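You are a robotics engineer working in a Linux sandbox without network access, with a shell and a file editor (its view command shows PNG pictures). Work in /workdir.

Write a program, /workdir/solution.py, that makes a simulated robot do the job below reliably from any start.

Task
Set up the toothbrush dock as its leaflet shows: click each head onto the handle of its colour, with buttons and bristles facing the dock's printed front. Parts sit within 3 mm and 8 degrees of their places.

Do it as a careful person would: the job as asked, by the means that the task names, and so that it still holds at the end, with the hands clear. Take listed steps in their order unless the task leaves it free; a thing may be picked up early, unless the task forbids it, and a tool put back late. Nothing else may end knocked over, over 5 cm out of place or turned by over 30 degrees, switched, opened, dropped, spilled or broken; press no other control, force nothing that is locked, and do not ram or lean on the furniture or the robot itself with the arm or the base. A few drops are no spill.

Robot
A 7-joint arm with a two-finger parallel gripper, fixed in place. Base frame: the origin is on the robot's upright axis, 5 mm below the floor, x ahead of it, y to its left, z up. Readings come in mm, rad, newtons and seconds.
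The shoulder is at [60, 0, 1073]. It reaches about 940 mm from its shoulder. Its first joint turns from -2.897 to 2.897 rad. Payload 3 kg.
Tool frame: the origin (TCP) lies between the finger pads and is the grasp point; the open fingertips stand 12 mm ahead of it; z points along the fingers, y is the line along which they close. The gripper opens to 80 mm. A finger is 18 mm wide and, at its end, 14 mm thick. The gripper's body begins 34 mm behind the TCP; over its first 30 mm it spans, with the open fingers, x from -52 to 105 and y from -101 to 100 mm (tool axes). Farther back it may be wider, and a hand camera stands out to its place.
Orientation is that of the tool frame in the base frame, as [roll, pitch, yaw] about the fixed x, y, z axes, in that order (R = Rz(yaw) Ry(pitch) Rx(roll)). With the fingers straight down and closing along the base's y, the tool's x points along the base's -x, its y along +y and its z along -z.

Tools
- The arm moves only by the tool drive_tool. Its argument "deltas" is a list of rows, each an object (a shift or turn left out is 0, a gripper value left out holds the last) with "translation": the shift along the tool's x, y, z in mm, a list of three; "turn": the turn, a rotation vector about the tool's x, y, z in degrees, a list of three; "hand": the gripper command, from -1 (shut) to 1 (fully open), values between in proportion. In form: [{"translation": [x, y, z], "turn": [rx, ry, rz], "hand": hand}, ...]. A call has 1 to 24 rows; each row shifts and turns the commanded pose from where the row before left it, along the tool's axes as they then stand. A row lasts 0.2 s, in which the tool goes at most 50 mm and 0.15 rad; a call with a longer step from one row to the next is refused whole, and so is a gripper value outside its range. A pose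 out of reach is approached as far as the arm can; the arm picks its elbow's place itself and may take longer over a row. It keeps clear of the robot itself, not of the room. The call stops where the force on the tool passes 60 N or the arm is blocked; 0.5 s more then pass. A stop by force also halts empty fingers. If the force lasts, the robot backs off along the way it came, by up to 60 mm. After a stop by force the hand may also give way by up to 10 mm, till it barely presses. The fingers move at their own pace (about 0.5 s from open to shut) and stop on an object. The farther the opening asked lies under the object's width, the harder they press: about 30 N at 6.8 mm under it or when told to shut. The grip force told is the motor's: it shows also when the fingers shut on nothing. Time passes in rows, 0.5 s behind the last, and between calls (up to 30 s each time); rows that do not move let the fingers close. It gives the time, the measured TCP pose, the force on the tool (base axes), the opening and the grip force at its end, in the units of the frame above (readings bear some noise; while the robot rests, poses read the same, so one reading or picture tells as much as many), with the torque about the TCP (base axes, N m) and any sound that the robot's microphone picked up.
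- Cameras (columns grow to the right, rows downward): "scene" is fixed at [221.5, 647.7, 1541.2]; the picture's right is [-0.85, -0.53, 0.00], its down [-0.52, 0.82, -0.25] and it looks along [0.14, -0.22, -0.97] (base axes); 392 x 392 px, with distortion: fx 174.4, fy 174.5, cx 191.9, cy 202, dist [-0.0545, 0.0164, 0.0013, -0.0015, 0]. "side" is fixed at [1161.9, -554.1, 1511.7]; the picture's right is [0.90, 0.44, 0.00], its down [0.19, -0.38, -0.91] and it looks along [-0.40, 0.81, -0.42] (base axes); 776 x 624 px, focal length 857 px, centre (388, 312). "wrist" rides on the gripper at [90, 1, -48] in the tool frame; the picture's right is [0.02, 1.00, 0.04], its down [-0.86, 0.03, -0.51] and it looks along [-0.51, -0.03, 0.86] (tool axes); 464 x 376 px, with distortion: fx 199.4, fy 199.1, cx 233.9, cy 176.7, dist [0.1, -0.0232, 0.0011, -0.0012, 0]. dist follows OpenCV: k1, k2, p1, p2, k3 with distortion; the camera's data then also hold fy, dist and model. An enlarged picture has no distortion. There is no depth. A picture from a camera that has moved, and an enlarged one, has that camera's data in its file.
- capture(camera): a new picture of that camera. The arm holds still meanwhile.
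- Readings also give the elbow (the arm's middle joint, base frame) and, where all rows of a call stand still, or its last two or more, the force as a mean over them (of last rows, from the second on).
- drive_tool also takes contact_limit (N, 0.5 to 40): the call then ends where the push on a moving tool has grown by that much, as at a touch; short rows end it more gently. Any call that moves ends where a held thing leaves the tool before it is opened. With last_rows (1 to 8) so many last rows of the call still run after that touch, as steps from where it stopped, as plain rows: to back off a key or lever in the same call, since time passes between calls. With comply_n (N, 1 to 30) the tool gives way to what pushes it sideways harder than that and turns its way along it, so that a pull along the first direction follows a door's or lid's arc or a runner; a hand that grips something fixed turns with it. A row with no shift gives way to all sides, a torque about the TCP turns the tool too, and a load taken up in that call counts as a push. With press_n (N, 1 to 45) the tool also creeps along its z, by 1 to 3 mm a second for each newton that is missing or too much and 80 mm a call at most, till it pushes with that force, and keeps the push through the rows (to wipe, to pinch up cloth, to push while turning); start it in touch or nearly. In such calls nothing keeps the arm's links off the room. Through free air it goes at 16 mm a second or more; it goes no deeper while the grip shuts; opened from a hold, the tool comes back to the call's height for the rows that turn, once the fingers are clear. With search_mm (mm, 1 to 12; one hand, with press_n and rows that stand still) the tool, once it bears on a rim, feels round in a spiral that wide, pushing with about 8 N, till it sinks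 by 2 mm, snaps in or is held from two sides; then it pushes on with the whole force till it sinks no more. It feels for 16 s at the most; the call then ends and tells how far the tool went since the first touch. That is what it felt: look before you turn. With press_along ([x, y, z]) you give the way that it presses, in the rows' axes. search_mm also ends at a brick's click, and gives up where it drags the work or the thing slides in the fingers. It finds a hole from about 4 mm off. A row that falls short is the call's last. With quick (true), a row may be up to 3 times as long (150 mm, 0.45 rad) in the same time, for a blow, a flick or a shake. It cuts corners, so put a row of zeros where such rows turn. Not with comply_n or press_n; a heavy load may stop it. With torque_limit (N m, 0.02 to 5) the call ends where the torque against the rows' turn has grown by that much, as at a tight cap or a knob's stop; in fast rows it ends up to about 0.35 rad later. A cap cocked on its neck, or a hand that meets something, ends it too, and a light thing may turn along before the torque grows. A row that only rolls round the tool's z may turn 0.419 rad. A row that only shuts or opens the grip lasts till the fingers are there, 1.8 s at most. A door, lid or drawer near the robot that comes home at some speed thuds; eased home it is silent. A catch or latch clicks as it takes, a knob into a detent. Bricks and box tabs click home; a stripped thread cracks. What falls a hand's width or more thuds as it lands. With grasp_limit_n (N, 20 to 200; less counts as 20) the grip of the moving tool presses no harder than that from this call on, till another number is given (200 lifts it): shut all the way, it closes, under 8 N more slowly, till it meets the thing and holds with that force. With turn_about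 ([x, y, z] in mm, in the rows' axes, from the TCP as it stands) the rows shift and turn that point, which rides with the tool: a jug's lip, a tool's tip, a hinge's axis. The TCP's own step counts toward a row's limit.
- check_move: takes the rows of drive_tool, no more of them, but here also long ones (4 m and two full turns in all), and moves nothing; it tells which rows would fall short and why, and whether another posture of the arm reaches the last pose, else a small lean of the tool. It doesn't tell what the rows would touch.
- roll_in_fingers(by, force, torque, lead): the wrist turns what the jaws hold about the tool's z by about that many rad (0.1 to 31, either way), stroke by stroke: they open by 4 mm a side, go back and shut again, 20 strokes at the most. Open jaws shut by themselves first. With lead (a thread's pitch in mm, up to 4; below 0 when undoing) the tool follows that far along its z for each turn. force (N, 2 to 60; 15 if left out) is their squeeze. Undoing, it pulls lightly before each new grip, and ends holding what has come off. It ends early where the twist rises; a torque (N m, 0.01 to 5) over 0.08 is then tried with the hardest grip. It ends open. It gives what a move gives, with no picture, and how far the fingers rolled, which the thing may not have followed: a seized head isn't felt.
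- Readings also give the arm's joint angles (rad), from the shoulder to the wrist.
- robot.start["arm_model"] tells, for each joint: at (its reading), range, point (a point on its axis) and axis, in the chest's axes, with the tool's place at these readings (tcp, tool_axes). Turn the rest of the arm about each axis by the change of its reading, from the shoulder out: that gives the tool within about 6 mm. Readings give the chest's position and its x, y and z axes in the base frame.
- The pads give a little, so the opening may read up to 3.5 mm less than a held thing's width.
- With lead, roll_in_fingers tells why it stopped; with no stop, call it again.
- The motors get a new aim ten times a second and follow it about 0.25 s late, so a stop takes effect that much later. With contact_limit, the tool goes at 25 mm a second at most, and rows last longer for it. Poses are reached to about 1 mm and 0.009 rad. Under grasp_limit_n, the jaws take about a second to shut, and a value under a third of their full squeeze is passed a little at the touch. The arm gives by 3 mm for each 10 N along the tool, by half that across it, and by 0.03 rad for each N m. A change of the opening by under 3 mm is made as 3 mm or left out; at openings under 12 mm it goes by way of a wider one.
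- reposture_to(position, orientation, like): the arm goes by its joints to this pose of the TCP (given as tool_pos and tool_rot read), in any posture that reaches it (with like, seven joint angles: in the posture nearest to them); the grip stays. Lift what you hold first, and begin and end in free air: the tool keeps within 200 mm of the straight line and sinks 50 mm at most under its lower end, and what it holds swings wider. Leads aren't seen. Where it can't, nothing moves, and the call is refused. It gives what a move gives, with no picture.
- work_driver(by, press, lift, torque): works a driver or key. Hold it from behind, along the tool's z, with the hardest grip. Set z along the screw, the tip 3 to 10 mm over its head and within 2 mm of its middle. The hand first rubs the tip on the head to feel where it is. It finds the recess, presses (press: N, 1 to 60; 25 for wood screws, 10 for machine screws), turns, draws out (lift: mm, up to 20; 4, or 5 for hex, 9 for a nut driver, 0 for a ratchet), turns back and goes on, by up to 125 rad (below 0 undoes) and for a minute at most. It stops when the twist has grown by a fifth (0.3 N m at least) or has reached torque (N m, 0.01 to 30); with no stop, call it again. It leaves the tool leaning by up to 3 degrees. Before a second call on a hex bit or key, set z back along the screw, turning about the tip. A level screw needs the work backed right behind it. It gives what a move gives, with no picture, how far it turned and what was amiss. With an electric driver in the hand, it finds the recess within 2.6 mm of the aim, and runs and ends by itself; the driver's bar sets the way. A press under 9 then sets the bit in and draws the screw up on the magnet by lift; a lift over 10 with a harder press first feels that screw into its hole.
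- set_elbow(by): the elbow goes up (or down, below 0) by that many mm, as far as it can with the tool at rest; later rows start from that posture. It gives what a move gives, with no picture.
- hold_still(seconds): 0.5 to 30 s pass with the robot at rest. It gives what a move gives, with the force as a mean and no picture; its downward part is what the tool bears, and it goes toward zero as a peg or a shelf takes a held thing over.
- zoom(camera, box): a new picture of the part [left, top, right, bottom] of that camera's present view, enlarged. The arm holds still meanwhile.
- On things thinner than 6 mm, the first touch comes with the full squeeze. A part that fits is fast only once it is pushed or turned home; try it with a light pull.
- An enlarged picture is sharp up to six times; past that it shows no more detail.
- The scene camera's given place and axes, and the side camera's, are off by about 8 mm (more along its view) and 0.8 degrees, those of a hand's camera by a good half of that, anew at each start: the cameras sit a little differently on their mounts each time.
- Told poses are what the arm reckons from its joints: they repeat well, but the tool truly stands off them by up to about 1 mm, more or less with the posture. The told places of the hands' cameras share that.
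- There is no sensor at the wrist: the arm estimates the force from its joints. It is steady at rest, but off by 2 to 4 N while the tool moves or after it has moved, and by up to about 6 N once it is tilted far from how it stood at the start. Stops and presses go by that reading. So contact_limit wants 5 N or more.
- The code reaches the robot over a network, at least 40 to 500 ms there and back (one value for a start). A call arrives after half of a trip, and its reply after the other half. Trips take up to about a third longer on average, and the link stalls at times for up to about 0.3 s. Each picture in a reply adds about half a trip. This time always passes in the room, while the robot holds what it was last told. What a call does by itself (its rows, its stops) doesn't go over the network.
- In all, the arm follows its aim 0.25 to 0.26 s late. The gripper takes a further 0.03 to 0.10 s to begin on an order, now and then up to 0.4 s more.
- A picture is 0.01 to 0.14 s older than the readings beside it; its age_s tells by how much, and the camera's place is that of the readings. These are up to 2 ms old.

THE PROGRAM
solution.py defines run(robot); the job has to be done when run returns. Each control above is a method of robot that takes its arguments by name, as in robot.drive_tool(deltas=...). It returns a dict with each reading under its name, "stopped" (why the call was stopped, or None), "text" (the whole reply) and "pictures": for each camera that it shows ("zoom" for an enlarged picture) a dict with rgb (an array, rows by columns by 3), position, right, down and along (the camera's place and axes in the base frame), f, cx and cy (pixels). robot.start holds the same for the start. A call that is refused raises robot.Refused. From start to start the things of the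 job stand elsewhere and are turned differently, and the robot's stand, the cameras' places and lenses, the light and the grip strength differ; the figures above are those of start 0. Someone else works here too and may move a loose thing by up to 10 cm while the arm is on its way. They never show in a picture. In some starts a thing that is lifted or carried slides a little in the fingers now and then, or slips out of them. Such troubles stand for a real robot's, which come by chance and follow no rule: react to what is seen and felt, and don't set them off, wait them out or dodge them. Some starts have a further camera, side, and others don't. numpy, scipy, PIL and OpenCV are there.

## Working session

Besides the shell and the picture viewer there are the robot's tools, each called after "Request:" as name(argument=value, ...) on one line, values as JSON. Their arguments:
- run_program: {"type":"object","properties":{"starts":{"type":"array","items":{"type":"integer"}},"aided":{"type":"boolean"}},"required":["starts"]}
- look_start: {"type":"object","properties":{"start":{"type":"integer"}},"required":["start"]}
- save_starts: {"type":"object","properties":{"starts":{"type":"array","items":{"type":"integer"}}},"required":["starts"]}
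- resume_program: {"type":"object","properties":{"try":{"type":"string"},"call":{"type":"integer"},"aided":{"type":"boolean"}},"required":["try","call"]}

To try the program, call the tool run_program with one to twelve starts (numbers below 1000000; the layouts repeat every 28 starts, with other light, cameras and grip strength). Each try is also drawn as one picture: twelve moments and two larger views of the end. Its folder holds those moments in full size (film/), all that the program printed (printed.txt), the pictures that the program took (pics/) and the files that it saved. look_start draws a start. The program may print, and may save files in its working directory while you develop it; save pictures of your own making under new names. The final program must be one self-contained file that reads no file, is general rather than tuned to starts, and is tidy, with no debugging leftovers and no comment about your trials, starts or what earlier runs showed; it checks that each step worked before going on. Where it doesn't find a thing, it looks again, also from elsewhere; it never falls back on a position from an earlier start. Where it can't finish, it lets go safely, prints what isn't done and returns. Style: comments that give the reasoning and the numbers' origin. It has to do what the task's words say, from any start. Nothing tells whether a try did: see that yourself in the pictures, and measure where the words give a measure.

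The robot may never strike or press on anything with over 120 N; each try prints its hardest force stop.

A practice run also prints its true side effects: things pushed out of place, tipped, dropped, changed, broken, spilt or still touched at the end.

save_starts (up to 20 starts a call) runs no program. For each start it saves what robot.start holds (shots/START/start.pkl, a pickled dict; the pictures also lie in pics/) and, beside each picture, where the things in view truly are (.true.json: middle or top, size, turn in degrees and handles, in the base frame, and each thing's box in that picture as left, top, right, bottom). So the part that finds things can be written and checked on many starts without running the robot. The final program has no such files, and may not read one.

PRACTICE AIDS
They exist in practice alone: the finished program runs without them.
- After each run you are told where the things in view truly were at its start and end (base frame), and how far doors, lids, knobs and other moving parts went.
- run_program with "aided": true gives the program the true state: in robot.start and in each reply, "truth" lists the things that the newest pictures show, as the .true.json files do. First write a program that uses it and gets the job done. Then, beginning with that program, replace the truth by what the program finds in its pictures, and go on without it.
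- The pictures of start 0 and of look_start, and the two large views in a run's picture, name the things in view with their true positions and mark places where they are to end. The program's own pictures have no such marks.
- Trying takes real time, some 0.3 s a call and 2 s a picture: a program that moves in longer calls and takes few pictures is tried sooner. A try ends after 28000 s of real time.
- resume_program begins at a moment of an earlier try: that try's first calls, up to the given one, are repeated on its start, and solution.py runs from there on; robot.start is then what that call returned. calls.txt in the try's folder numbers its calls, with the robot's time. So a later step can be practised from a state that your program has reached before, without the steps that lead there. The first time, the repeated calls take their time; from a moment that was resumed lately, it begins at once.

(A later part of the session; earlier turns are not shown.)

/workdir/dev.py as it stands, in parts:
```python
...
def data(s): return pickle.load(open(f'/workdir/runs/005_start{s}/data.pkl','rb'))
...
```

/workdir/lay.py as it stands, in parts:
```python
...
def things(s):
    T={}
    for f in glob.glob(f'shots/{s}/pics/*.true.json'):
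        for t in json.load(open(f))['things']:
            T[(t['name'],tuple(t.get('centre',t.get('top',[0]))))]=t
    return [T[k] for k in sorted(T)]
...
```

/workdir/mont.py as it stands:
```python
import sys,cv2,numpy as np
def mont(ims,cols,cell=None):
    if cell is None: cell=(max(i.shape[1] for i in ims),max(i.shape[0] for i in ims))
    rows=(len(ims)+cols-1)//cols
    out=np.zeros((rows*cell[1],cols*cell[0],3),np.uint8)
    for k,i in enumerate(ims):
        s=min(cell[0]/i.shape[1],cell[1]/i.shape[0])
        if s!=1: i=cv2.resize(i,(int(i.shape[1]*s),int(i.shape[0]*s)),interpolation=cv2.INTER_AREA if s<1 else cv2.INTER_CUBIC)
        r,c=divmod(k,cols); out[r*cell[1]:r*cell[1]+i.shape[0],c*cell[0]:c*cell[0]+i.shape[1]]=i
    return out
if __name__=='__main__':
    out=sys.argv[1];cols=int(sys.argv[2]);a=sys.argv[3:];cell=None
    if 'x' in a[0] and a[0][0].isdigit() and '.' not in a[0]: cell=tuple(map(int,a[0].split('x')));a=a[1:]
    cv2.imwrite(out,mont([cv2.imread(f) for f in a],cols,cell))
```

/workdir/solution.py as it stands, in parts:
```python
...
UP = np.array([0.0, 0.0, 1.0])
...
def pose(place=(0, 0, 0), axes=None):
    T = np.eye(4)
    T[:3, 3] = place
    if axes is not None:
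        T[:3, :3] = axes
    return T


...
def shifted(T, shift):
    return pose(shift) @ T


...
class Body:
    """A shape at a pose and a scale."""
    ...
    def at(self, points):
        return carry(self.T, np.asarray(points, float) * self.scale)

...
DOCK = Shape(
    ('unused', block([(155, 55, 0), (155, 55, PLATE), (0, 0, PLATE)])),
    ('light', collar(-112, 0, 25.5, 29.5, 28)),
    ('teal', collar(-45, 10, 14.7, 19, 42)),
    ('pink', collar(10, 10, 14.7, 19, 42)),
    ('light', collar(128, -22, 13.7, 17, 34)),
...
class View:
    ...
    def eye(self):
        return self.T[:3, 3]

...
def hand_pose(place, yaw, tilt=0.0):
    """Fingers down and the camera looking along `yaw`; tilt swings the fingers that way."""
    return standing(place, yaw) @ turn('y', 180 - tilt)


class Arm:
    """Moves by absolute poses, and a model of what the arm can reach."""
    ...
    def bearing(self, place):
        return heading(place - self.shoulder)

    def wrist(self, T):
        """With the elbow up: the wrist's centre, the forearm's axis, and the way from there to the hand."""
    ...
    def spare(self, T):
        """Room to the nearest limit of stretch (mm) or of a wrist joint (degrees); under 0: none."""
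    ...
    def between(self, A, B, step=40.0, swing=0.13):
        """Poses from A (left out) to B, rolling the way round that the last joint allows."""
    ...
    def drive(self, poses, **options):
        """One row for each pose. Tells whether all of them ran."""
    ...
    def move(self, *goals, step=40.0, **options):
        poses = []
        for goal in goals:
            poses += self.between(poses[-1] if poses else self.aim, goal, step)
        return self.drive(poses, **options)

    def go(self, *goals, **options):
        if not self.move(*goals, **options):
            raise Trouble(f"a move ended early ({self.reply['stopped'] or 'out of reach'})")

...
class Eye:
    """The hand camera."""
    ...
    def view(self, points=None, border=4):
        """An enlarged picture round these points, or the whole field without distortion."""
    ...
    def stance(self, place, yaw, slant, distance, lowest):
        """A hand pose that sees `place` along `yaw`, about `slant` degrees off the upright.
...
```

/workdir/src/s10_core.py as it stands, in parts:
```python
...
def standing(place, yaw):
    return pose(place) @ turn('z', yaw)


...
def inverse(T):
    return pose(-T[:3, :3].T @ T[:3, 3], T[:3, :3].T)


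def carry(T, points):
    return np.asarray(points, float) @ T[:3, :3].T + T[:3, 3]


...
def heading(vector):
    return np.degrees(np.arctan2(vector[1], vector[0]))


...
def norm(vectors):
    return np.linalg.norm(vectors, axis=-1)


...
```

View /workdir/runs/006_start5/film.png

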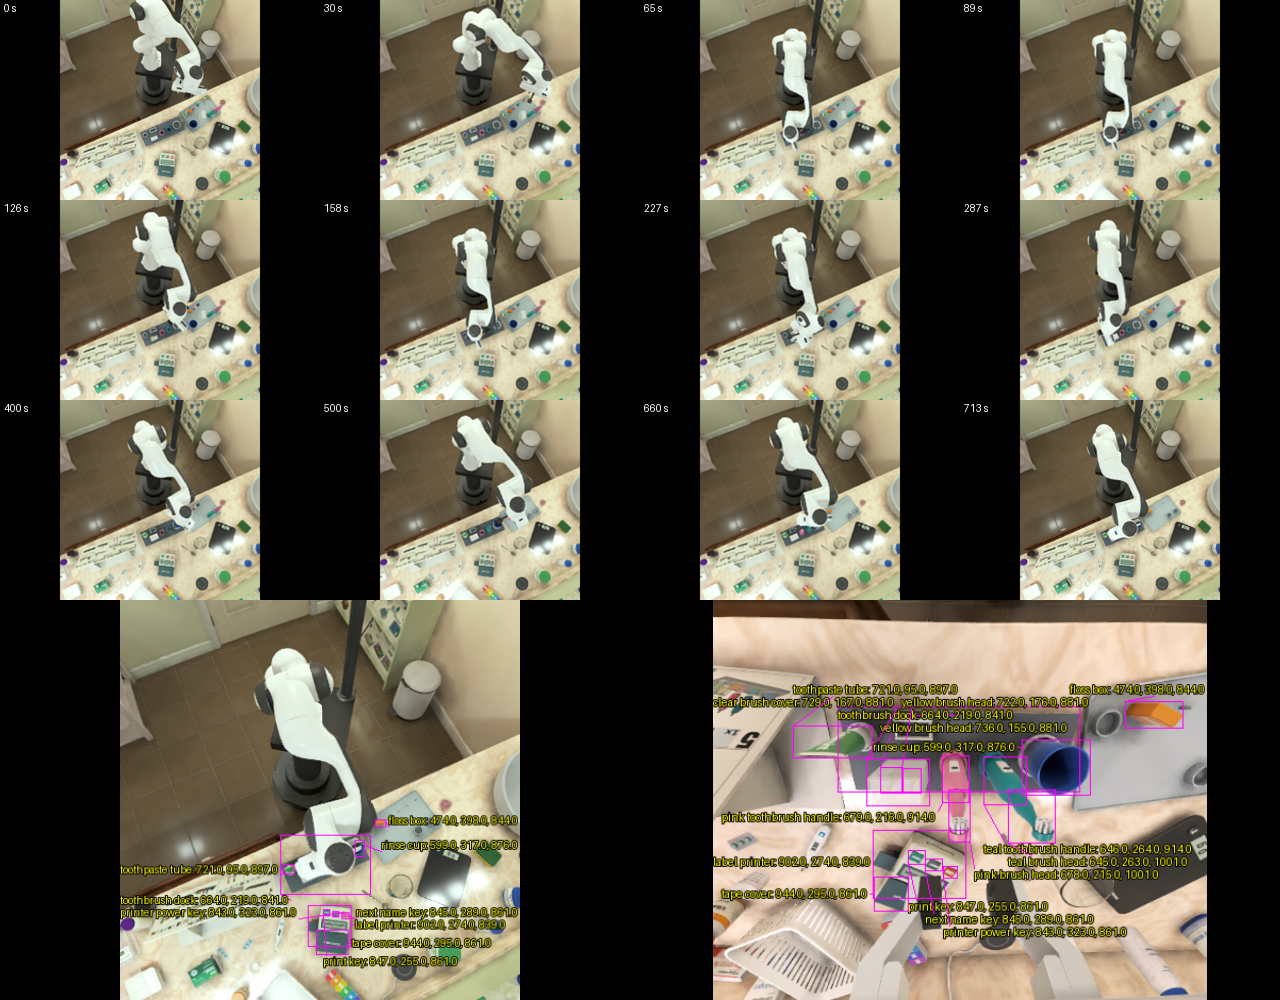

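```bash
cd /workdir && sed -e 's/ \+/ /g' -e 's/M \[[^]]*\]//' -e 's/aim \[[^]]*\]//' runs/006_start5/log.txt | cut -c1-130 | awk '/plan/{n++} (n==3||n==5||n==7||n==9) && / F /' | awk 'NR<=70'; ls runs/006_start5; tail -12 runs/006_start5/calls.txt | cut -c1-300; grep -ci "click\|sound\|heard" runs/006_start5/calls.txt; cat runs/006_start5/printed.txt | head
```

```text
 shut [-0. 0. 0. 0. 0. 0.]  F [ 0.84 0.39 -0.06]  35.1 19.7 None []
 over [ 0.16 -0.2 10.49 0.11 -0.01 0.19]  F [1.78 1.85 1.48]  35.4 21.0 None []
 8 [ 0.11 0.07 8.19 0.11 -0.01 0.19]  F [2.17 1.56 1.37]  35.4 21.1 None []
 6 [-0.08 0.6 6.59 0.37 -0.06 0.18]  F [3.58 1.73 2.59]  35.4 21.4 None []
 4 [-0.02 1.23 5.4 0.5 -0.05 0.12]  F [4.02 1.86 4.74]  35.4 21.3 None []
 2 [ 0.14 1.29 4.9 0.59 -0.11 -0.15]  F [5.14 1.61 8.15]  35.4 21.3 None []
 0 [-0.13 1.18 1.2 0.59 -0.05 -0.03]  F [5.21 2.58 4.16]  35.4 21.6 None []
 -2 [-0.07 1.26 0.2 0.68 0.07 -0.02]  F [4.92 1.88 6.31]  35.4 21.5 None []
 -4 [-0.15 1.2 0.09 0.67 0.18 -0.02]  F [ 3.79 1.13 10.36]  35.4 21.3 None []
 -6 [-0.06 1.15 0.09 0.67 0.18 -0.13]  F [ 2.87 0.32 14.03]  35.4 21.9 None []
 -8 [ 0.33 1.06 0.19 0.72 0.18 -0.21]  F [ 2.33 -0.18 17.58]  35.4 21.5 None []
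 -10 [ 0.46 1.15 0.2 0.68 0.07 -0.13]  F [ 1.23 -1.71 21.45]  35.4 21.8 None []
 -12 [ 0.54 1.15 0.2 0.68 0.01 -0.25]  F [ 0.07 -2.29 24.87]  35.4 21.0 None []
 open [ 0.61 1.02 0.21 0.81 -0.1 -0.36]  F [1.31 1.91 2.7 ]  44.3 0.0 None []
 shut [0. 0. 0. 0. 0. 0.]  F [ 0.52 0.24 -0.94]  7.8 16.4 None []
 over [ 0.74 -0.16 17.01 -0.08 -0.29 0.06]  F [1.33 0.23 0.51]  7.0 38.8 None []
 15 [ 0.74 -0.16 14.81 -0.08 -0.29 0.06]  F [1.87 0.03 0.39]  7.0 38.8 None []
 13 [ 0.02 0.21 12.51 -0.08 -0.29 0.06]  F [1.39 0.06 0.5 ]  7.0 38.9 None []
 11 [ 0.44 0.32 10.82 -0.08 -0.4 -0.06]  F [ 1.61 -0.06 1.39]  7.0 39.0 None []
 9 [ 0.3 0.24 8.61 0.03 -0.11 -0.02]  F [ 1.26 -0.36 -0.41]  7.0 39.5 None []
 7 [-0.18 0.05 6.71 0.03 0. -0.02]  F [ 0.82 0.82 -0.89]  7.0 38.7 None []
 5 [-0.23 -0.07 4.2 0.03 0.12 -0.02]  F [ 0.72 1.32 -0.04]  7.0 38.5 None []
 3 [-0.4 0.05 2.6 0.03 0.12 -0.02]  F [0.55 0.58 0.53]  7.0 39.2 None []
 1 [-0.14 0.27 0.21 0.03 0. -0.02]  F [1.28 0.41 0.09]  7.0 38.8 None []
 -1 [-0.12 0.49 -0.19 0.03 0. -0.02]  F [1.43 0.69 3.41]  7.0 38.1 None []
 -3 [-0.25 0.83 -0.19 0.03 0. -0.02]  F [0.97 0.45 6.33]  7.0 39.2 None []
 -5 [-0.22 0.82 -0.19 0.08 -0.11 -0. ]  F [1.46 0.64 9.49]  7.0 38.8 None []
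 -7 [-0.47 1.58 0.01 0.03 0. 0.09]  F [ 0.78 0.28 12.57]  7.0 38.9 None []
 -9 [-0.44 1.93 0.01 0.08 -0.11 -0. ]  F [ 1.03 -0.06 15.9 ]  7.0 39.2 None []
 -11 [-0.11 2.82 -0.19 0.3 0. 0.07]  F [ 1.31 0.63 18.68]  7.0 38.8 None []
 -13 [-0.11 3.06 -0.18 0.41 -0.11 -0. ]  F [ 1.42 -0.8 22.12]  7.0 38.3 None []
 -15 [ 0.03 3.42 -0.29 0.41 0. 0.11]  F [ 0.92 0.04 25.28]  7.0 38.7 None []
 open [ 0.31 3.52 -0.48 0.3 -0.28 0.08]  F [1.85 0.5 0.02]  17.0 0.1 None []
 shut [-0. -0. 0. 0. 0. 0.]  F [ 0.38 -0.53 -1.12]  24.3 52.0 None []
 over [-0.62 0.86 25.62 0.24 0.18 0.12]  F [ 2.36 0.69 -0.27]  24.3 51.9 None []
 23 [-0.78 0.97 23.02 0.24 0.18 0.12]  F [ 2.67 1.43 -1.34]  24.3 51.9 None []
 21 [-0.48 0.89 21.72 0.24 0.18 0.12]  F [ 2.29 1.65 -1.25]  24.3 52.1 None []
 19 [-0.56 0.94 18.72 0.24 0.18 0.12]  F [ 1.65 1.02 -0.87]  24.3 51.8 None []
 17 [-0.39 0.83 16.92 0.24 0.18 0.12]  F [ 0.8 1.15 -0.46]  24.3 51.5 None []
 15 [-0.3 0.86 15.12 0.27 0.07 0.12]  F [ 1.27 0.43 -0.76]  24.3 52.3 None []
 13 [-0.39 0.83 13.42 0.24 0.18 0.12]  F [ 1.53 0.18 -1.1 ]  24.3 52.0 None []
 11 [-0.25 0.86 11.22 0.24 0.18 0.12]  F [ 0.59 0.45 -1.08]  24.3 51.7 None []
 9 [-0.28 0.99 9.22 0.24 0.18 0.12]  F [ 0.73 0.76 -1.07]  24.3 52.1 None []
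 7 [-0.14 1.02 7.02 0.24 0.18 0.12]  F [ 0.62 1.23 -0.99]  24.3 50.9 None []
 5 [-0.36 1.05 5.52 0.24 0.18 0.12]  F [ 0.65 0.62 -1.14]  24.3 52.2 None []
 3 [-0.27 0.99 3.42 0.24 0.18 0.12]  F [ 0.33 0.03 -0.48]  24.3 51.9 None []
 1 [-0.47 0.16 1.72 0.24 0.18 0.12]  F [0.28 0.51 0.02]  24.3 52.0 None []
 -1 [-0.1 0.25 -0.18 0.27 0.07 0.12]  F [-0.31 0.56 2.2 ]  24.3 52.1 None []
 -3 [-0.18 0.3 -0.18 0.27 0.07 0.12]  F [-0.79 0.53 5.55]  24.3 52.0 None []
 -5 [-0.29 0.5 -0.18 0.27 0.07 0.12]  F [-1.75 0.11 9.45]  24.3 51.7 None []
 -7 [-0.14 0.43 -0.18 0.17 -0.01 0.17]  F [-2.6 -0.24 13.27]  24.3 52.1 None []
 -9 [-0.36 0.82 -0.08 0.17 -0.01 0.06]  F [-3.55 -0.89 17.1 ]  24.3 51.8 None []
 -11 [-0.33 0.73 -0.08 0.06 -0.04 0.17]  F [-4.5 -1.37 20.87]  24.3 52.2 None []
 -13 [-0.33 1.09 -0.08 0.06 -0.04 0.17]  F [-5.41 -1.82 24.65]  24.3 52.6 None []
 open [-0.4 1.23 -0.08 0.15 0.1 0.12]  F [-0.47 1.25 1.23]  37.3 0.0 None []
 shut [-0. 0. 0. 0. 0. 0.]  F [-0.54 1.45 0.31]  12.4 51.9 None []
 over [ 0.23 -0.13 25.07 -0.15 -0.16 -0.04]  F [0.3 0.01 1.32]  12.4 52.2 None []
 23 [ 0.17 -0.21 23.07 -0.15 -0.16 -0.04]  F [ 0.99 -0.04 0.77]  12.4 52.0 None []
 21 [ 0.34 -0.32 20.87 -0.15 -0.16 -0.04]  F [ 0.37 -0.27 0.73]  12.4 52.3 None []
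 19 [ 0.28 -0.41 19.17 -0.15 -0.16 -0.04]  F [ 0.68 -0.35 0.8 ]  12.4 51.8 None []
 17 [ 0.31 -0.18 17.07 -0.15 -0.16 -0.04]  F [0.71 0.4 0.77]  12.4 52.6 None []
 15 [ 0.34 -0.32 15.57 -0.15 -0.16 -0.04]  F [ 0.35 -0.25 2.41]  12.4 51.4 None []
 13 [ 0.45 0.33 14.48 -0.03 -0.15 -0.04]  F [ 0.77 -0.47 4.65]  12.4 52.3 None []
 11 [ 0.2 0.5 13.88 -0.03 -0.15 -0.04]  F [ 0.24 -0.48 6.25]  12.4 51.8 None []
 9 [ 0.4 0.48 10.17 -0.15 -0.16 -0.04]  F [0.16 0.61 4.87]  12.4 52.1 None []
 7 [ 0.6 0.23 8.17 -0.15 -0.16 -0.04]  F [-0.05 1.33 3.55]  12.4 52.3 None []
 5 [ 0.51 0.42 7.68 -0.03 -0.15 -0.04]  F [-0.27 1.36 6.1 ]  12.4 52.2 None []
 3 [ 0.43 0.83 6.98 -0.03 -0.15 -0.04]  F [-0.45 1.07 7.63]  12.4 52.2 None []
 1 [ 0.6 0.48 6.4 0.21 -0.25 -0.1 ]  F [-0.16 1.02 9.82]  12.4 51.9 None []
 -1 [ 0.63 1.06 5.9 0.21 -0.25 -0.1 ]  F [-0.16 0.3 11.77]  12.4 52.2 None []
calls.txt
data.pkl
film
film.png
log.txt
pics
printed.txt
solution.py
433 698.7 s drive_tool
434 700.2 s drive_tool
435 701.8 s drive_tool
436 703.3 s drive_tool
437 704.8 s drive_tool
438 706.3 s drive_tool
439 706.7 s zoom
440 708.2 s drive_tool
441 709.7 s drive_tool
442 712.0 s drive_tool
443 712.4 s zoom
444 713.0 s capture
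0
```

```bash
cd /workdir
python3 - <<'E'
import sys; sys.path.insert(0,'/workdir')
from dev import *
from lay import things
for s in range(14):
    d=pickle.load(open(f'/workdir/shots/{s}/start.pkl','rb')); T=things(s)
    dk=[t for t in T if t['name']=='toothbrush dock'][0]; D=standing([*dk['centre'][:2],dk['foot_top_z'][0]],dk['yaw'])
    p=np.array(d['tool_pos']); sh=np.array([60,0,1073]); q=np.array(dk['centre'])
    print(s,carry(inverse(D),p).round(),'r',int(norm((p-sh)[:2])),'az',int(heading(p-sh)),'dock az',int(heading(q-sh)),'normal',dk['yaw']+90,'shoulder in dock',carry(inverse(D),sh).round())
E
```

```text
0 [ -66. -270.  309.] r 476 az 47 dock az 49 normal 67.0 shoulder in dock [-224. -720.  248.]
1 [-590.  -88.  320.] r 503 az 110 dock az 45 normal 77.0 shoulder in dock [-309. -506.  259.]
2 [-274. -149.  289.] r 441 az 51 dock az 26 normal 52.0 shoulder in dock [-276. -591.  247.]
3 [-548. -161.  273.] r 467 az 80 dock az 19 normal 47.0 shoulder in dock [-290. -551.  257.]
4 [-426. -298.  286.] r 486 az 76 dock az 29 normal 42.0 shoulder in dock [-152. -700.  246.]
5 [-218. -134.  293.] r 492 az 41 dock az 19 normal 34.0 shoulder in dock [-156. -623.  256.]
6 [-294. -245.  306.] r 408 az 81 dock az 43 normal 52.0 shoulder in dock [ -90. -599.  248.]
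7 [-109. -273.  281.] r 326 az 27 dock az 19 normal 32.0 shoulder in dock [-133. -598.  257.]
8 [-377. -328.  249.] r 422 az 73 dock az 26 normal 38.0 shoulder in dock [-132. -672.  250.]
9 [-502. -411.  266.] r 481 az 110 dock az 48 normal 59.0 shoulder in dock [-128. -714.  248.]
10 [ -54. -304.  317.] r 453 az 57 dock az 47 normal 42.0 shoulder in dock [  66. -741.  261.]
11 [-463. -209.  275.] r 383 az 90 dock az 34 normal 61.0 shoulder in dock [-274. -543.  263.]
12 [-214. -191.  298.] r 436 az 38 dock az 24 normal 50.0 shoulder in dock [-298. -620.  258.]
13 [-408.  -13.  259.] r 524 az 56 dock az 16 normal 48.0 shoulder in dock [-331. -532.  253.]
```

```bash
cd /workdir && cat > src/x4.py <<'E'
import pickle,time
def run(robot):
    arm=Arm(robot); eye=Eye(arm); out=[]
    tr=[t for t in robot.start['truth'] if 'size' in t]
    dk=[t for t in tr if t['name']=='toothbrush dock'][0]
    dock=Body(DOCK,standing([*dk['centre'][:2],dk['foot_top_z'][0]],dk['yaw']),dk['size'][0]/310); z0=dock.T[2,3]; y=dk['yaw']+90
    P=np.array([t['centre'] for t in tr if any(k in t['name'] for k in('brush head','brush handle','floss','paste tube','rinse cup'))])
    C=np.r_[cv2.minEnclosingCircle(np.float32(P[:,:2]))[0],z0+55]
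    zoom=robot.zoom
    class R:
        def __getattr__(s,k): return getattr(robot,k)
        def zoom(s,**k):
            r=zoom(**k); out.append(dict(tag=tag,pic=r['pictures']['zoom'],T=arm.T,width=arm.width,truth=r['truth'])); return r
    arm.robot=R()
    ball=lambda c,r:c+r*np.r_[arm.T[:3,:2].T,-arm.T[:3,:2].T]*[[.8],[1],[.8],[1]]
    sc=robot.start['pictures']['scene']; b0=arm.bearing(np.array(sc['position'])+700*np.array(sc['along']))
    for db in (0,-30):
        tag='sweep'; arm.go(standing(arm.shoulder,b0+db)@hand_pose((400,0,110),0,10)); eye.view()
    for tag,c in (('A',dock.at([130,0,110])),('B',dock.at([-130,0,90])),('C',C+dock.T[:3,0]*-70+UP*30)):
        T=eye.stance(c,y,35,380,z0+330)
        for d in ((0,0,0),(50,0,20),(0,45,0),(-40,0,-15),(0,-60,0)):
            arm.go(T@pose(d)); eye.view(ball(c,290))
    tag='dock'
    for dy,sl,d in((0,55,280),(0,20,200),(-70,30,230),(80,30,230),(170,30,230)):
        arm.go(eye.stance(dock.at([-15,0,30]),y+dy,sl,d,z0+170)); eye.view(dock.at([[-145,-40,30],[145,-40,30],[145,40,30],[-145,40,30]]))
    tag='tray'; arm.go(shifted(arm.aim,UP*30))
    for dy,sl,d in((165,25,280),(80,35,280),(0,30,280),(-80,35,280)):
        T=eye.stance(C,arm.bearing(C)+dy,sl,d,z0+200)
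        if T is not None and arm.move(T): eye.view(ball(C,200))
    pickle.dump(dict(views=out,start=robot.start),open('data.pkl','wb'))
E
cat src/s[0-9]*.py src/x4.py > solution.py; python3 -c "import solution"; df -h /workdir | tail -1
```

```text
/dev/vda        252G  1.7G   80G   3% /
```

Request:
run_program(starts=[28,29,31,35,37,38,39,41], aided=true)

```text
start 28: the program ran to its end; ended at 60 s after 53 calls; force stops 0; side effects: none; picture: runs/007_start28/film.png
truly, at the start (base frame, mm): toothbrush dock middle [547.0, 575.0, 848.0], turned -23.0 degrees; teal toothbrush handle middle [221.0, 792.0, 900.0], turned 99.0 degrees; pink toothbrush handle middle [167.0, 825.0, 900.0], turned -94.0 degrees; yellow brush head middle [121.0, 747.0, 862.0], turned 176.0 degrees; yellow brush head middle [138.0, 694.0, 862.0], turned 27.0 degrees; clear brush cover middle [287.0, 740.0, 870.0], turned 31.0 degrees; floss box middle [260.0, 645.0, 851.0], turned -146.0 degrees; toothpaste tube middle [304.0, 629.0, 885.0], turned -149.0 degrees; rinse cup middle [356.0, 718.0, 865.0], turned -54.0 degrees; teal brush head middle [193.0, 669.0, 862.0], turned -119.0 degrees; pink brush head middle [189.0, 705.0, 862.0], turned -80.0 degrees
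truly, at the end (base frame, mm): toothbrush dock middle [547.0, 575.0, 848.0], turned -23.0 degrees; teal toothbrush handle middle [221.0, 792.0, 900.0], turned 99.0 degrees; pink toothbrush handle middle [167.0, 825.0, 900.0], turned -94.0 degrees; yellow brush head middle [121.0, 747.0, 862.0], turned 176.0 degrees; yellow brush head middle [138.0, 694.0, 862.0], turned 27.0 degrees; clear brush cover middle [287.0, 740.0, 870.0], turned 31.0 degrees; floss box middle [260.0, 645.0, 851.0], turned -146.0 degrees; toothpaste tube middle [304.0, 629.0, 885.0], turned -149.0 degrees; rinse cup middle [356.0, 718.0, 865.0], turned -54.0 degrees; teal brush head middle [193.0, 669.0, 862.0], turned -119.0 degrees; pink brush head middle [189.0, 705.0, 862.0], turned -80.0 degrees; toothbrush tray middle [232.0, 728.0, 835.0], turned -31.0 degrees; scale tare button middle [373.0, 837.0, 844.0], slid to -0.0 (shut 0.0, open 2.0); sponge middle [208.0, 983.0, 842.0]; scale middle [387.0, 938.0, 834.0], turned -41.0 degrees; tumbler middle [497.0, 785.0, 875.0], turned -45.0 degrees
truly, parts that move: printer power key slides from 0 (shut) to 2 (open) mm: -0 at the start, -0 to -0 on the way, -0 at the end; next name key slides from 0 (shut) to 2 (open) mm: -0 at the start, -0 to -0 on the way, -0 at the end; print key slides from 0 (shut) to 2 (open) mm: -0 at the start, -0 to -0 on the way, -0 at the end; left drawer slides from 0 (shut) to 340 (open) mm: 53.8 at the start, 53.8 to 53.8 on the way, 53.8 at the end; scale tare button slides from 0 (shut) to 2 (open) mm: -0 at the start, -0 to -0 on the way, -0 at the end

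start 29: the program ran to its end; ended at 64 s after 53 calls; force stops 0; side effects: none; picture: runs/007_start29/film.png
truly, at the start (base frame, mm): toothbrush dock middle [475.0, 424.0, 837.0], turned -13.0 degrees; teal toothbrush handle middle [198.0, 689.0, 889.0], turned 141.0 degrees; pink toothbrush handle middle [142.0, 716.0, 889.0], turned -113.0 degrees; yellow brush head middle [79.0, 610.0, 851.0], turned -169.0 degrees; yellow brush head middle [208.0, 545.0, 851.0], turned -100.0 degrees; clear brush cover middle [250.0, 640.0, 859.0], turned -163.0 degrees; floss box middle [250.0, 535.0, 840.0], turned -69.0 degrees; toothpaste tube middle [297.0, 532.0, 873.0], turned -161.0 degrees; rinse cup middle [322.0, 607.0, 854.0], turned 73.0 degrees; teal brush head middle [157.0, 564.0, 851.0], turned -74.0 degrees; pink brush head middle [150.0, 614.0, 851.0], turned 33.0 degrees; toothbrush tray middle [215.0, 625.0, 824.0], turned -26.0 degrees; tumbler middle [430.0, 710.0, 861.0], turned -31.0 degrees; printer power key middle [579.0, 626.0, 858.0], slid to -0.0 (shut 0.0, open 2.0); next name key middle [607.0, 606.0, 858.0], slid to -0.0 (shut 0.0, open 2.0); print key middle [634.0, 586.0, 858.0], slid to -0.0 (shut 0.0, open 2.0)
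truly, at the end (base frame, mm): toothbrush dock middle [475.0, 424.0, 837.0], turned -13.0 degrees; teal toothbrush handle middle [198.0, 689.0, 889.0], turned 141.0 degrees; pink toothbrush handle middle [142.0, 716.0, 889.0], turned -113.0 degrees; yellow brush head middle [79.0, 610.0, 851.0], turned -169.0 degrees; yellow brush head middle [208.0, 545.0, 851.0], turned -100.0 degrees; clear brush cover middle [250.0, 640.0, 859.0], turned -163.0 degrees; floss box middle [250.0, 535.0, 840.0], turned -69.0 degrees; toothpaste tube middle [297.0, 532.0, 873.0], turned -161.0 degrees; rinse cup middle [322.0, 607.0, 854.0], turned 73.0 degrees; teal brush head middle [157.0, 564.0, 851.0], turned -74.0 degrees; pink brush head middle [150.0, 614.0, 851.0], turned 33.0 degrees; toothbrush tray middle [215.0, 625.0, 824.0], turned -26.0 degrees; sponge middle [55.0, 848.0, 830.0]; tumbler middle [430.0, 710.0, 861.0], turned -31.0 degrees; scale middle [322.0, 867.0, 823.0], turned 22.0 degrees; scale tare button middle [405.0, 808.0, 833.0], slid to -0.0 (shut 0.0, open 2.0)
truly, parts that move: printer power key slides from 0 (shut) to 2 (open) mm: -0 at the start, -0 to -0 on the way, -0 at the end; next name key slides from 0 (shut) to 2 (open) mm: -0 at the start, -0 to -0 on the way, -0 at the end; print key slides from 0 (shut) to 2 (open) mm: -0 at the start, -0 to -0 on the way, -0 at the end; left drawer slides from 0 (shut) to 340 (open) mm: 50.5 at the start, 50.5 to 50.5 on the way, 50.5 at the end; scale tare button slides from 0 (shut) to 2 (open) mm: -0 at the start, -0 to -0 on the way, -0 at the end

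start 31: the program ran to its end; ended at 69 s after 53 calls; force stops 0; side effects: none; picture: runs/007_start31/film.png
truly, at the start (base frame, mm): toothbrush dock middle [648.0, 204.0, 839.0], turned -43.0 degrees; teal toothbrush handle middle [443.0, 534.0, 892.0], turned 34.0 degrees; pink toothbrush handle middle [395.0, 574.0, 892.0], turned -77.0 degrees; yellow brush head middle [337.0, 490.0, 853.0], turned 154.0 degrees; yellow brush head middle [388.0, 434.0, 853.0], turned -77.0 degrees; clear brush cover middle [472.0, 487.0, 861.0], turned -173.0 degrees; floss box middle [460.0, 406.0, 842.0], turned -140.0 degrees; toothpaste tube middle [502.0, 359.0, 876.0], turned -130.0 degrees; rinse cup middle [549.0, 431.0, 856.0], turned 4.0 degrees; teal brush head middle [360.0, 460.0, 853.0], turned 27.0 degrees; pink brush head middle [427.0, 427.0, 853.0], turned -122.0 degrees; toothbrush tray middle [445.0, 468.0, 826.0], turned -40.0 degrees; scale tare button middle [572.0, 534.0, 835.0], slid to -0.0 (shut 0.0, open 2.0); tumbler middle [687.0, 485.0, 862.0], turned -91.0 degrees; left drawer middle [586.0, 305.0, 670.0], slid to 0.0 (shut 0.0, open 340.0)
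truly, at the end (base frame, mm): toothbrush dock middle [648.0, 204.0, 839.0], turned -43.0 degrees; teal toothbrush handle middle [443.0, 534.0, 892.0], turned 34.0 degrees; pink toothbrush handle middle [395.0, 574.0, 892.0], turned -77.0 degrees; yellow brush head middle [337.0, 490.0, 853.0], turned 154.0 degrees; yellow brush head middle [388.0, 434.0, 853.0], turned -77.0 degrees; clear brush cover middle [472.0, 487.0, 861.0], turned -173.0 degrees; floss box middle [460.0, 406.0, 842.0], turned -140.0 degrees; toothpaste tube middle [502.0, 359.0, 876.0], turned -130.0 degrees; rinse cup middle [549.0, 431.0, 856.0], turned 4.0 degrees; teal brush head middle [360.0, 460.0, 853.0], turned 27.0 degrees; pink brush head middle [427.0, 427.0, 853.0], turned -122.0 degrees; toothbrush tray middle [445.0, 468.0, 826.0], turned -40.0 degrees; scale tare button middle [572.0, 534.0, 835.0], slid to -0.0 (shut 0.0, open 2.0); scale middle [602.0, 632.0, 825.0], turned -50.0 degrees; tumbler middle [687.0, 485.0, 862.0], turned -91.0 degrees; sponge middle [408.0, 800.0, 832.0]
truly, parts that move: scale tare button slides from 0 (shut) to 2 (open) mm: -0 at the start, -0 to -0 on the way, -0 at the end; left drawer slides from 0 (shut) to 340 (open) mm: 0 at the start, 0 to 0 on the way, 0 at the end; print key slides from 0 (shut) to 2 (open) mm: -0 at the start, -0 to -0 on the way, -0 at the end; next name key slides from 0 (shut) to 2 (open) mm: -0 at the start, -0 to -0 on the way, -0 at the end; printer power key slides from 0 (shut) to 2 (open) mm: -0 at the start, -0 to -0 on the way, -0 at the end

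start 35: the program crashed; ended at 28 s after 35 calls; force stops 0; side effects: none; picture: runs/007_start35/film.png
truly, at the start (base frame, mm): toothbrush dock middle [638.0, 204.0, 838.0], turned -58.0 degrees; teal toothbrush handle middle [447.0, 512.0, 887.0], turned 14.0 degrees; pink toothbrush handle middle [415.0, 561.0, 887.0], turned -82.0 degrees; yellow brush head middle [377.0, 412.0, 851.0], turned -149.0 degrees; yellow brush head middle [335.0, 482.0, 851.0], turned 6.0 degrees; clear brush cover middle [470.0, 454.0, 858.0], turned -47.0 degrees; floss box middle [439.0, 375.0, 841.0], turned 178.0 degrees; toothpaste tube middle [452.0, 340.0, 872.0], turned -8.0 degrees; rinse cup middle [524.0, 403.0, 854.0], turned 74.0 degrees; teal brush head middle [360.0, 507.0, 851.0], turned 126.0 degrees; pink brush head middle [358.0, 448.0, 851.0], turned -87.0 degrees; toothbrush tray middle [431.0, 453.0, 826.0], turned -57.0 degrees; sponge middle [364.0, 730.0, 833.0]; scale tare button middle [543.0, 543.0, 835.0], slid to -0.0 (shut 0.0, open 2.0)
truly, at the end (base frame, mm): toothbrush dock middle [638.0, 204.0, 838.0], turned -58.0 degrees; teal toothbrush handle middle [447.0, 512.0, 887.0], turned 14.0 degrees; pink toothbrush handle middle [415.0, 561.0, 887.0], turned -82.0 degrees; yellow brush head middle [377.0, 412.0, 851.0], turned -149.0 degrees; yellow brush head middle [335.0, 482.0, 851.0], turned 6.0 degrees; clear brush cover middle [470.0, 454.0, 858.0], turned -47.0 degrees; floss box middle [439.0, 375.0, 841.0], turned 178.0 degrees; toothpaste tube middle [452.0, 340.0, 872.0], turned -8.0 degrees; rinse cup middle [524.0, 403.0, 854.0], turned 74.0 degrees; teal brush head middle [360.0, 507.0, 851.0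], turned 126.0 degrees; pink brush head middle [358.0, 448.0, 851.0], turned -87.0 degrees
truly, parts that move: scale tare button slides from 0 (shut) to 2 (open) mm: -0 at the start, -0 to -0 on the way, -0 at the end; print key slides from 0 (shut) to 2 (open) mm: -0 at the start, -0 to -0 on the way, -0 at the end; next name key slides from 0 (shut) to 2 (open) mm: -0 at the start, -0 to -0 on the way, -0 at the end; printer power key slides from 0 (shut) to 2 (open) mm: -0 at the start, -0 to -0 on the way, -0 at the end
Traceback (most recent call last):
  File "solution.py", line 811, in run
    arm.go(eye.stance(dock.at([-15,0,30]),y+dy,sl,d,z0+170)); eye.view(dock.at([[-145,-40,30],[145,-40,30],[145,40,30],[-145,40,30]]))
    ~~~~~~^^^^^^^^^^^^^^^^^^^^^^^^^^^^^^^^^^^^^^^^^^^^^^^^^^
  File "solution.py", line 596, in go
    raise Trouble(f"a move ended early ({self.reply['stopped'] or 'out of reach'})")
<run_path>.Trouble: a move ended early (out of reach)

start 37: the program crashed; ended at 29 s after 35 calls; force stops 0; side effects: none; picture: runs/007_start37/film.png
truly, at the start (base frame, mm): toothbrush dock middle [537.0, 546.0, 849.0], turned -31.0 degrees; teal toothbrush handle middle [212.0, 743.0, 904.0], turned -62.0 degrees; pink toothbrush handle middle [156.0, 776.0, 904.0], turned -96.0 degrees; yellow brush head middle [184.0, 613.0, 864.0], turned -103.0 degrees; yellow brush head middle [158.0, 669.0, 864.0], turned 16.0 degrees; clear brush cover middle [267.0, 717.0, 872.0], turned 152.0 degrees; floss box middle [247.0, 581.0, 852.0], turned 94.0 degrees; toothpaste tube middle [300.0, 571.0, 887.0], turned -52.0 degrees; rinse cup middle [321.0, 638.0, 867.0], turned 130.0 degrees; teal brush head middle [121.0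, 697.0, 864.0], turned 158.0 degrees; pink brush head middle [186.0, 645.0, 864.0], turned -65.0 degrees; toothbrush tray middle [224.0, 675.0, 835.0], turned -31.0 degrees
truly, at the end (base frame, mm): toothbrush dock middle [537.0, 546.0, 849.0], turned -31.0 degrees; teal toothbrush handle middle [212.0, 743.0, 904.0], turned -62.0 degrees; pink toothbrush handle middle [156.0, 776.0, 904.0], turned -96.0 degrees; yellow brush head middle [184.0, 613.0, 864.0], turned -103.0 degrees; yellow brush head middle [158.0, 669.0, 864.0], turned 16.0 degrees; clear brush cover middle [267.0, 717.0, 872.0], turned 152.0 degrees; floss box middle [247.0, 581.0, 852.0], turned 94.0 degrees; toothpaste tube middle [300.0, 571.0, 887.0], turned -52.0 degrees; rinse cup middle [321.0, 638.0, 867.0], turned 130.0 degrees; teal brush head middle [121.0, 697.0, 864.0], turned 158.0 degrees; pink brush head middle [186.0, 645.0, 864.0], turned -65.0 degrees
truly, parts that move: scale tare button slides from 0 (shut) to 2 (open) mm: -0 at the start, -0 to -0 on the way, -0 at the end
Traceback (most recent call last):
  File "solution.py", line 811, in run
    arm.go(eye.stance(dock.at([-15,0,30]),y+dy,sl,d,z0+170)); eye.view(dock.at([[-145,-40,30],[145,-40,30],[145,40,30],[-145,40,30]]))
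    ~~~~~~^^^^^^^^^^^^^^^^^^^^^^^^^^^^^^^^^^^^^^^^^^^^^^^^^^
  File "solution.py", line 596, in go
    raise Trouble(f"a move ended early ({self.reply['stopped'] or 'out of reach'})")
<run_path>.Trouble: a move ended early (out of reach)

start 38: the program crashed; ended at 33 s after 35 calls; force stops 0; side effects: none; picture: runs/007_start38/film.png
truly, at the start (base frame, mm): toothbrush dock middle [567.0, 545.0, 837.0], turned -48.0 degrees; teal toothbrush handle middle [250.0, 798.0, 892.0], turned -128.0 degrees; pink toothbrush handle middle [195.0, 834.0, 892.0], turned -129.0 degrees; yellow brush head middle [126.0, 764.0, 851.0], turned 170.0 degrees; yellow brush head middle [157.0, 712.0, 851.0], turned 13.0 degrees; clear brush cover middle [312.0, 747.0, 859.0], turned -103.0 degrees; floss box middle [293.0, 653.0, 840.0], turned -19.0 degrees; toothpaste tube middle [329.0, 621.0, 875.0], turned -78.0 degrees; rinse cup middle [375.0, 720.0, 854.0], turned -142.0 degrees; teal brush head middle [216.0, 670.0, 851.0], turned -124.0 degrees; pink brush head middle [216.0, 706.0, 851.0], turned -59.0 degrees
truly, at the end (base frame, mm): toothbrush dock middle [567.0, 545.0, 837.0], turned -48.0 degrees; teal toothbrush handle middle [250.0, 798.0, 892.0], turned -128.0 degrees; pink toothbrush handle middle [195.0, 834.0, 892.0], turned -129.0 degrees; yellow brush head middle [126.0, 764.0, 851.0], turned 170.0 degrees; yellow brush head middle [157.0, 712.0, 851.0], turned 13.0 degrees; clear brush cover middle [312.0, 747.0, 859.0], turned -103.0 degrees; floss box middle [293.0, 653.0, 840.0], turned -19.0 degrees; toothpaste tube middle [329.0, 621.0, 875.0], turned -78.0 degrees; rinse cup middle [375.0, 720.0, 854.0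], turned -142.0 degrees; teal brush head middle [216.0, 670.0, 851.0], turned -124.0 degrees; pink brush head middle [216.0, 706.0, 851.0], turned -59.0 degrees
truly, parts that move: scale tare button slides from 0 (shut) to 2 (open) mm: -0 at the start, -0 to -0 on the way, -0 at the end; printer power key slides from 0 (shut) to 2 (open) mm: -0 at the start, -0 to -0 on the way, -0 at the end
Traceback (most recent call last):
  File "solution.py", line 811, in run
    arm.go(eye.stance(dock.at([-15,0,30]),y+dy,sl,d,z0+170)); eye.view(dock.at([[-145,-40,30],[145,-40,30],[145,40,30],[-145,40,30]]))
    ~~~~~~^^^^^^^^^^^^^^^^^^^^^^^^^^^^^^^^^^^^^^^^^^^^^^^^^^
  File "solution.py", line 596, in go
    raise Trouble(f"a move ended early ({self.reply['stopped'] or 'out of reach'})")
<run_path>.Trouble: a move ended early (out of reach)

start 39: the program ran to its end; ended at 57 s after 49 calls; force stops 0; side effects: none; picture: runs/007_start39/film.png
truly, at the start (base frame, mm): toothbrush dock middle [563.0, 342.0, 832.0], turned -29.0 degrees; teal toothbrush handle middle [390.0, 645.0, 881.0], turned -72.0 degrees; pink toothbrush handle middle [359.0, 695.0, 881.0], turned -123.0 degrees; yellow brush head middle [350.0, 553.0, 845.0], turned -128.0 degrees; yellow brush head middle [307.0, 617.0, 845.0], turned 4.0 degrees; clear brush cover middle [403.0, 584.0, 852.0], turned -63.0 degrees; floss box middle [350.0, 512.0, 834.0], turned -50.0 degrees; toothpaste tube middle [390.0, 472.0, 866.0], turned 0.0 degrees; rinse cup middle [463.0, 531.0, 847.0], turned 126.0 degrees; teal brush head middle [295.0, 583.0, 845.0], turned -71.0 degrees; pink brush head middle [259.0, 631.0, 845.0], turned 148.0 degrees; toothbrush tray middle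 [372.0, 586.0, 819.0], turned -58.0 degrees
truly, at the end (base frame, mm): toothbrush dock middle [563.0, 342.0, 832.0], turned -29.0 degrees; teal toothbrush handle middle [390.0, 645.0, 881.0], turned -72.0 degrees; pink toothbrush handle middle [359.0, 695.0, 881.0], turned -123.0 degrees; yellow brush head middle [350.0, 553.0, 845.0], turned -128.0 degrees; yellow brush head middle [307.0, 617.0, 845.0], turned 4.0 degrees; clear brush cover middle [403.0, 584.0, 852.0], turned -63.0 degrees; floss box middle [350.0, 512.0, 834.0], turned -50.0 degrees; toothpaste tube middle [390.0, 472.0, 866.0], turned 0.0 degrees; rinse cup middle [463.0, 531.0, 847.0], turned 126.0 degrees; teal brush head middle [295.0, 583.0, 845.0], turned -71.0 degrees; pink brush head middle [259.0, 631.0, 845.0], turned 148.0 degrees; tumbler middle [597.0, 586.0, 855.0], turned -58.0 degrees; toothbrush tray middle [372.0, 586.0, 819.0], turned -58.0 degrees; scale tare button middle [536.0, 668.0, 829.0], slid to -0.0 (shut 0.0, open 2.0); teaspoon middle [701.0, 566.0, 817.0], turned 39.0 degrees; printer power key middle [810.0, 432.0, 854.0], slid to -0.0 (shut 0.0, open 2.0)
truly, parts that move: left drawer slides from 0 (shut) to 340 (open) mm: 0 at the start, 0 to 0 on the way, 0 at the end; printer power key slides from 0 (shut) to 2 (open) mm: -0 at the start, -0 to -0 on the way, -0 at the end; next name key slides from 0 (shut) to 2 (open) mm: -0 at the start, -0 to -0 on the way, -0 at the end; scale tare button slides from 0 (shut) to 2 (open) mm: -0 at the start, -0 to -0 on the way, -0 at the end

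start 41: the program ran to its end; ended at 62 s after 53 calls; force stops 0; side effects: none; picture: runs/007_start41/film.png
truly, at the start (base frame, mm): toothbrush dock middle [662.0, 174.0, 844.0], turned -42.0 degrees; teal toothbrush handle middle [482.0, 542.0, 901.0], turned 105.0 degrees; pink toothbrush handle middle [442.0, 597.0, 901.0], turned -165.0 degrees; yellow brush head middle [334.0, 550.0, 859.0], turned 180.0 degrees; yellow brush head middle [426.0, 451.0, 859.0], turned -139.0 degrees; clear brush cover middle [503.0, 473.0, 868.0], turned 10.0 degrees; floss box middle [444.0, 376.0, 847.0], turned -42.0 degrees; toothpaste tube middle [496.0, 346.0, 884.0], turned 99.0 degrees; rinse cup middle [543.0, 404.0, 863.0], turned -163.0 degrees; teal brush head middle [393.0, 480.0, 859.0], turned -67.0 degrees; pink brush head middle [354.0, 495.0, 859.0], turned -10.0 degrees; toothbrush tray middle [466.0, 474.0, 830.0], turned -54.0 degrees
truly, at the end (base frame, mm): toothbrush dock middle [662.0, 174.0, 844.0], turned -42.0 degrees; teal toothbrush handle middle [482.0, 542.0, 901.0], turned 105.0 degrees; pink toothbrush handle middle [442.0, 597.0, 901.0], turned -165.0 degrees; yellow brush head middle [334.0, 550.0, 859.0], turned 180.0 degrees; yellow brush head middle [426.0, 451.0, 859.0], turned -139.0 degrees; clear brush cover middle [503.0, 473.0, 868.0], turned 10.0 degrees; floss box middle [444.0, 376.0, 847.0], turned -42.0 degrees; toothpaste tube middle [496.0, 346.0, 884.0], turned 99.0 degrees; rinse cup middle [543.0, 404.0, 863.0], turned -163.0 degrees; teal brush head middle [393.0, 480.0, 859.0], turned -67.0 degrees; pink brush head middle [354.0, 495.0, 859.0], turned -10.0 degrees; toothbrush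 tray middle [466.0, 474.0, 830.0], turned -54.0 degrees; scale tare button middle [655.0, 563.0, 839.0], slid to -0.0 (shut 0.0, open 2.0); scale middle [644.0, 665.0, 829.0], turned -27.0 degrees; tumbler middle [707.0, 470.0, 869.0], turned -83.0 degrees; sponge middle [493.0, 829.0, 836.0]
truly, parts that move: left drawer slides from 0 (shut) to 340 (open) mm: 42.2 at the start, 42.2 to 42.2 on the way, 42.2 at the end; printer power key slides from 0 (shut) to 2 (open) mm: -0 at the start, -0 to -0 on the way, -0 at the end; next name key slides from 0 (shut) to 2 (open) mm: -0 at the start, -0 to -0 on the way, -0 at the end; print key slides from 0 (shut) to 2 (open) mm: -0 at the start, -0 to -0 on the way, -0 at the end; scale tare button slides from 0 (shut) to 2 (open) mm: -0 at the start, -0 to -0 on the way, -0 at the end
```

```bash
cd /workdir
cat > src/x5.py <<'E'
def run(robot):
    arm=Arm(robot)
    print(robot.start['joint angles'],robot.start['elbow'],robot.start['arm_model']['range'])
    w=robot.capture(camera='wrist'); robot.start['pictures']=w['pictures']; eye=Eye(arm)
    dock=Body(DOCK,standing([638,204,816],-58),.93)
    T=eye.stance(dock.at([-15,0,30]),32,55,280,816+170)
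    for P in arm.between(arm.aim,T):
        ok=arm.drive([P]); print(ok,round(arm.spare(P)),round(norm(arm.wrist(P)[0]-arm.shoulder)),arm.reply['joint angles'],arm.reply['elbow'])
        if not ok: print(arm.reply['text']); break
E
cat src/s[0-9]*.py src/x5.py > solution.py; python3 - <<'E'
import pickle,numpy as np
d=pickle.load(open('/workdir/shots/7/start.pkl','rb')); m=d['arm_model']
for k in m: print(k,m[k])
E
```

```text
at [0.4489, -0.73304, 0.03107, 2.66599, 0.02234, 1.20829, 0.46426]
range [[-2.86234, 2.86234], [-1.72788, 1.72788], [-2.86234, 2.86234], [0.10472, 3.03687], [-2.86234, 2.86234], [-0.57596, 3.12414], [-3.64774, 2.07694]]
point [[60.0, 0.0, 0.0], [60.0, 0.0, 0.0], [-130.5, -91.8, 234.8], [-76.4, -62.8, 290.0], [270.0, 112.6, 231.1], [270.0, 112.6, 231.1], [348.7, 152.0, 124.1]]
axis [[0.0, 0.0, 1.0], [-0.4339, 0.9009, 0.0], [-0.6029, -0.2904, 0.7431], [-0.4546, 0.8905, -0.0208], [0.8362, 0.4186, -0.3544], [-0.4476, 0.8942, 0.0001], [0.0002, 0.0002, -1.0]]
slides [False, False, False, False, False, False, False]
tcp [348.7, 152.0, 24.1]
tool_axes [[-1.0, 0.0003, -0.0002], [0.0003, 1.0, 0.0002], [0.0002, 0.0002, -1.0]]
```

Request:
resume_program(try="007_start35", call=34, aided=true)

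```text
start 35: the program ran to its end; ended at 32 s after 10 calls; force stops 0; side effects: none; picture: runs/008_start35/film.png
truly, at the start (base frame, mm): toothbrush dock middle [638.0, 204.0, 838.0], turned -58.0 degrees; teal toothbrush handle middle [447.0, 512.0, 887.0], turned 14.0 degrees; pink toothbrush handle middle [415.0, 561.0, 887.0], turned -82.0 degrees; yellow brush head middle [377.0, 412.0, 851.0], turned -149.0 degrees; yellow brush head middle [335.0, 482.0, 851.0], turned 6.0 degrees; clear brush cover middle [470.0, 454.0, 858.0], turned -47.0 degrees; floss box middle [439.0, 375.0, 841.0], turned 178.0 degrees; toothpaste tube middle [452.0, 340.0, 872.0], turned -8.0 degrees; rinse cup middle [524.0, 403.0, 854.0], turned 74.0 degrees; teal brush head middle [360.0, 507.0, 851.0], turned 126.0 degrees; pink brush head middle [358.0, 448.0, 851.0], turned -87.0 degrees; toothbrush tray middle [431.0, 453.0, 826.0], turned -57.0 degrees; sponge middle [364.0, 730.0, 833.0]; scale tare button middle [543.0, 543.0, 835.0], slid to -0.0 (shut 0.0, open 2.0)
truly, at the end (base frame, mm): toothbrush dock middle [638.0, 204.0, 838.0], turned -58.0 degrees; teal toothbrush handle middle [447.0, 512.0, 887.0], turned 14.0 degrees; pink toothbrush handle middle [415.0, 561.0, 887.0], turned -82.0 degrees; yellow brush head middle [377.0, 412.0, 851.0], turned -149.0 degrees; yellow brush head middle [335.0, 482.0, 851.0], turned 6.0 degrees; clear brush cover middle [470.0, 454.0, 858.0], turned -47.0 degrees; floss box middle [439.0, 375.0, 841.0], turned 178.0 degrees; toothpaste tube middle [452.0, 340.0, 872.0], turned -8.0 degrees; rinse cup middle [524.0, 403.0, 854.0], turned 74.0 degrees; teal brush head middle [360.0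, 507.0, 851.0], turned 126.0 degrees; pink brush head middle [358.0, 448.0, 851.0], turned -87.0 degrees
truly, parts that move: scale tare button slides from 0 (shut) to 2 (open) mm: -0 at the start, -0 to -0 on the way, -0 at the end; print key slides from 0 (shut) to 2 (open) mm: -0 at the start, -0 to -0 on the way, -0 at the end; next name key slides from 0 (shut) to 2 (open) mm: -0 at the start, -0 to -0 on the way, -0 at the end; printer power key slides from 0 (shut) to 2 (open) mm: -0 at the start, -0 to -0 on the way, -0 at the end
[1.274, -0.38, -0.244, 2.22, -0.185, 1.143, 0.548] [66.0, -47.1, 1395.9] [[-2.86234, 2.86234], [-1.72788, 1.72788], [-2.86234, 2.86234], [0.10472, 3.03687], [-2.86234, 2.86234], [-0.57596, 3.12414], [-3.64774, 2.07694]]
True 48 424 [1.255, -0.511, -0.208, 2.353, -0.218, 1.124, 0.585] [50.0, -84.9, 1388.1]
True 48 387 [1.236, -0.646, -0.169, 2.48, -0.237, 1.121, 0.616] [32.0, -122.9, 1373.9]
True 49 352 [1.241, -0.784, -0.15, 2.592, -0.265, 1.138, 0.654] [17.8, -161.0, 1354.1]
True 19 319 [1.229, -0.939, -0.11, 2.705, -0.265, 1.161, 0.675] [-1.0, -198.1, 1326.0]
True -12 288 [1.225, -1.098, -0.065, 2.8, -0.253, 1.216, 0.691] [-17.2, -231.1, 1290.1]
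True -39 261 [1.253, -1.281, -0.03, 2.885, -0.243, 1.304, 0.71] [-24.8, -266.1, 1241.9]
True -61 239 [1.276, -1.475, 0.03, 2.958, -0.206, 1.408, 0.723] [-30.9, -293.0, 1186.1]
True -77 223 [1.332, -1.677, 0.098, 3.011, -0.162, 1.552, 0.75] [-24.1, -312.1, 1121.1]
False -84 216 [1.6, -1.723, 0.026, 3.009, -0.3, 1.672, 0.974] [66.8, -325.1, 1106.8]
t: 32.3
tool_pos: [118.8, 143.9, 1117.3]
tool_rot: [-3.124, 0.368, -2.573]
force: [1.0, -0.8, -0.1]
moment: [0.05, 0.29, 0.05]
width: 80.0
finger_force: 0.1
joint angles: [1.6, -1.723, 0.026, 3.009, -0.3, 1.672, 0.974]
elbow: [66.8, -325.1, 1106.8]
out of reach, approached as far as the arm can: row 1 (row 1: joint 2, 4 at its end (1 is at the shoulder); short by 24.0 mm and 0.017 rad)
joints allow a turn about the tool's z of: [1.047, -2.094]
chest position: [0.0, 0.3, 1072.9]
chest axes: [[1.0, 0.0001, 0.0], [-0.0001, 1.0, 0.0], [0.0, 0.0, 1.0]]
```

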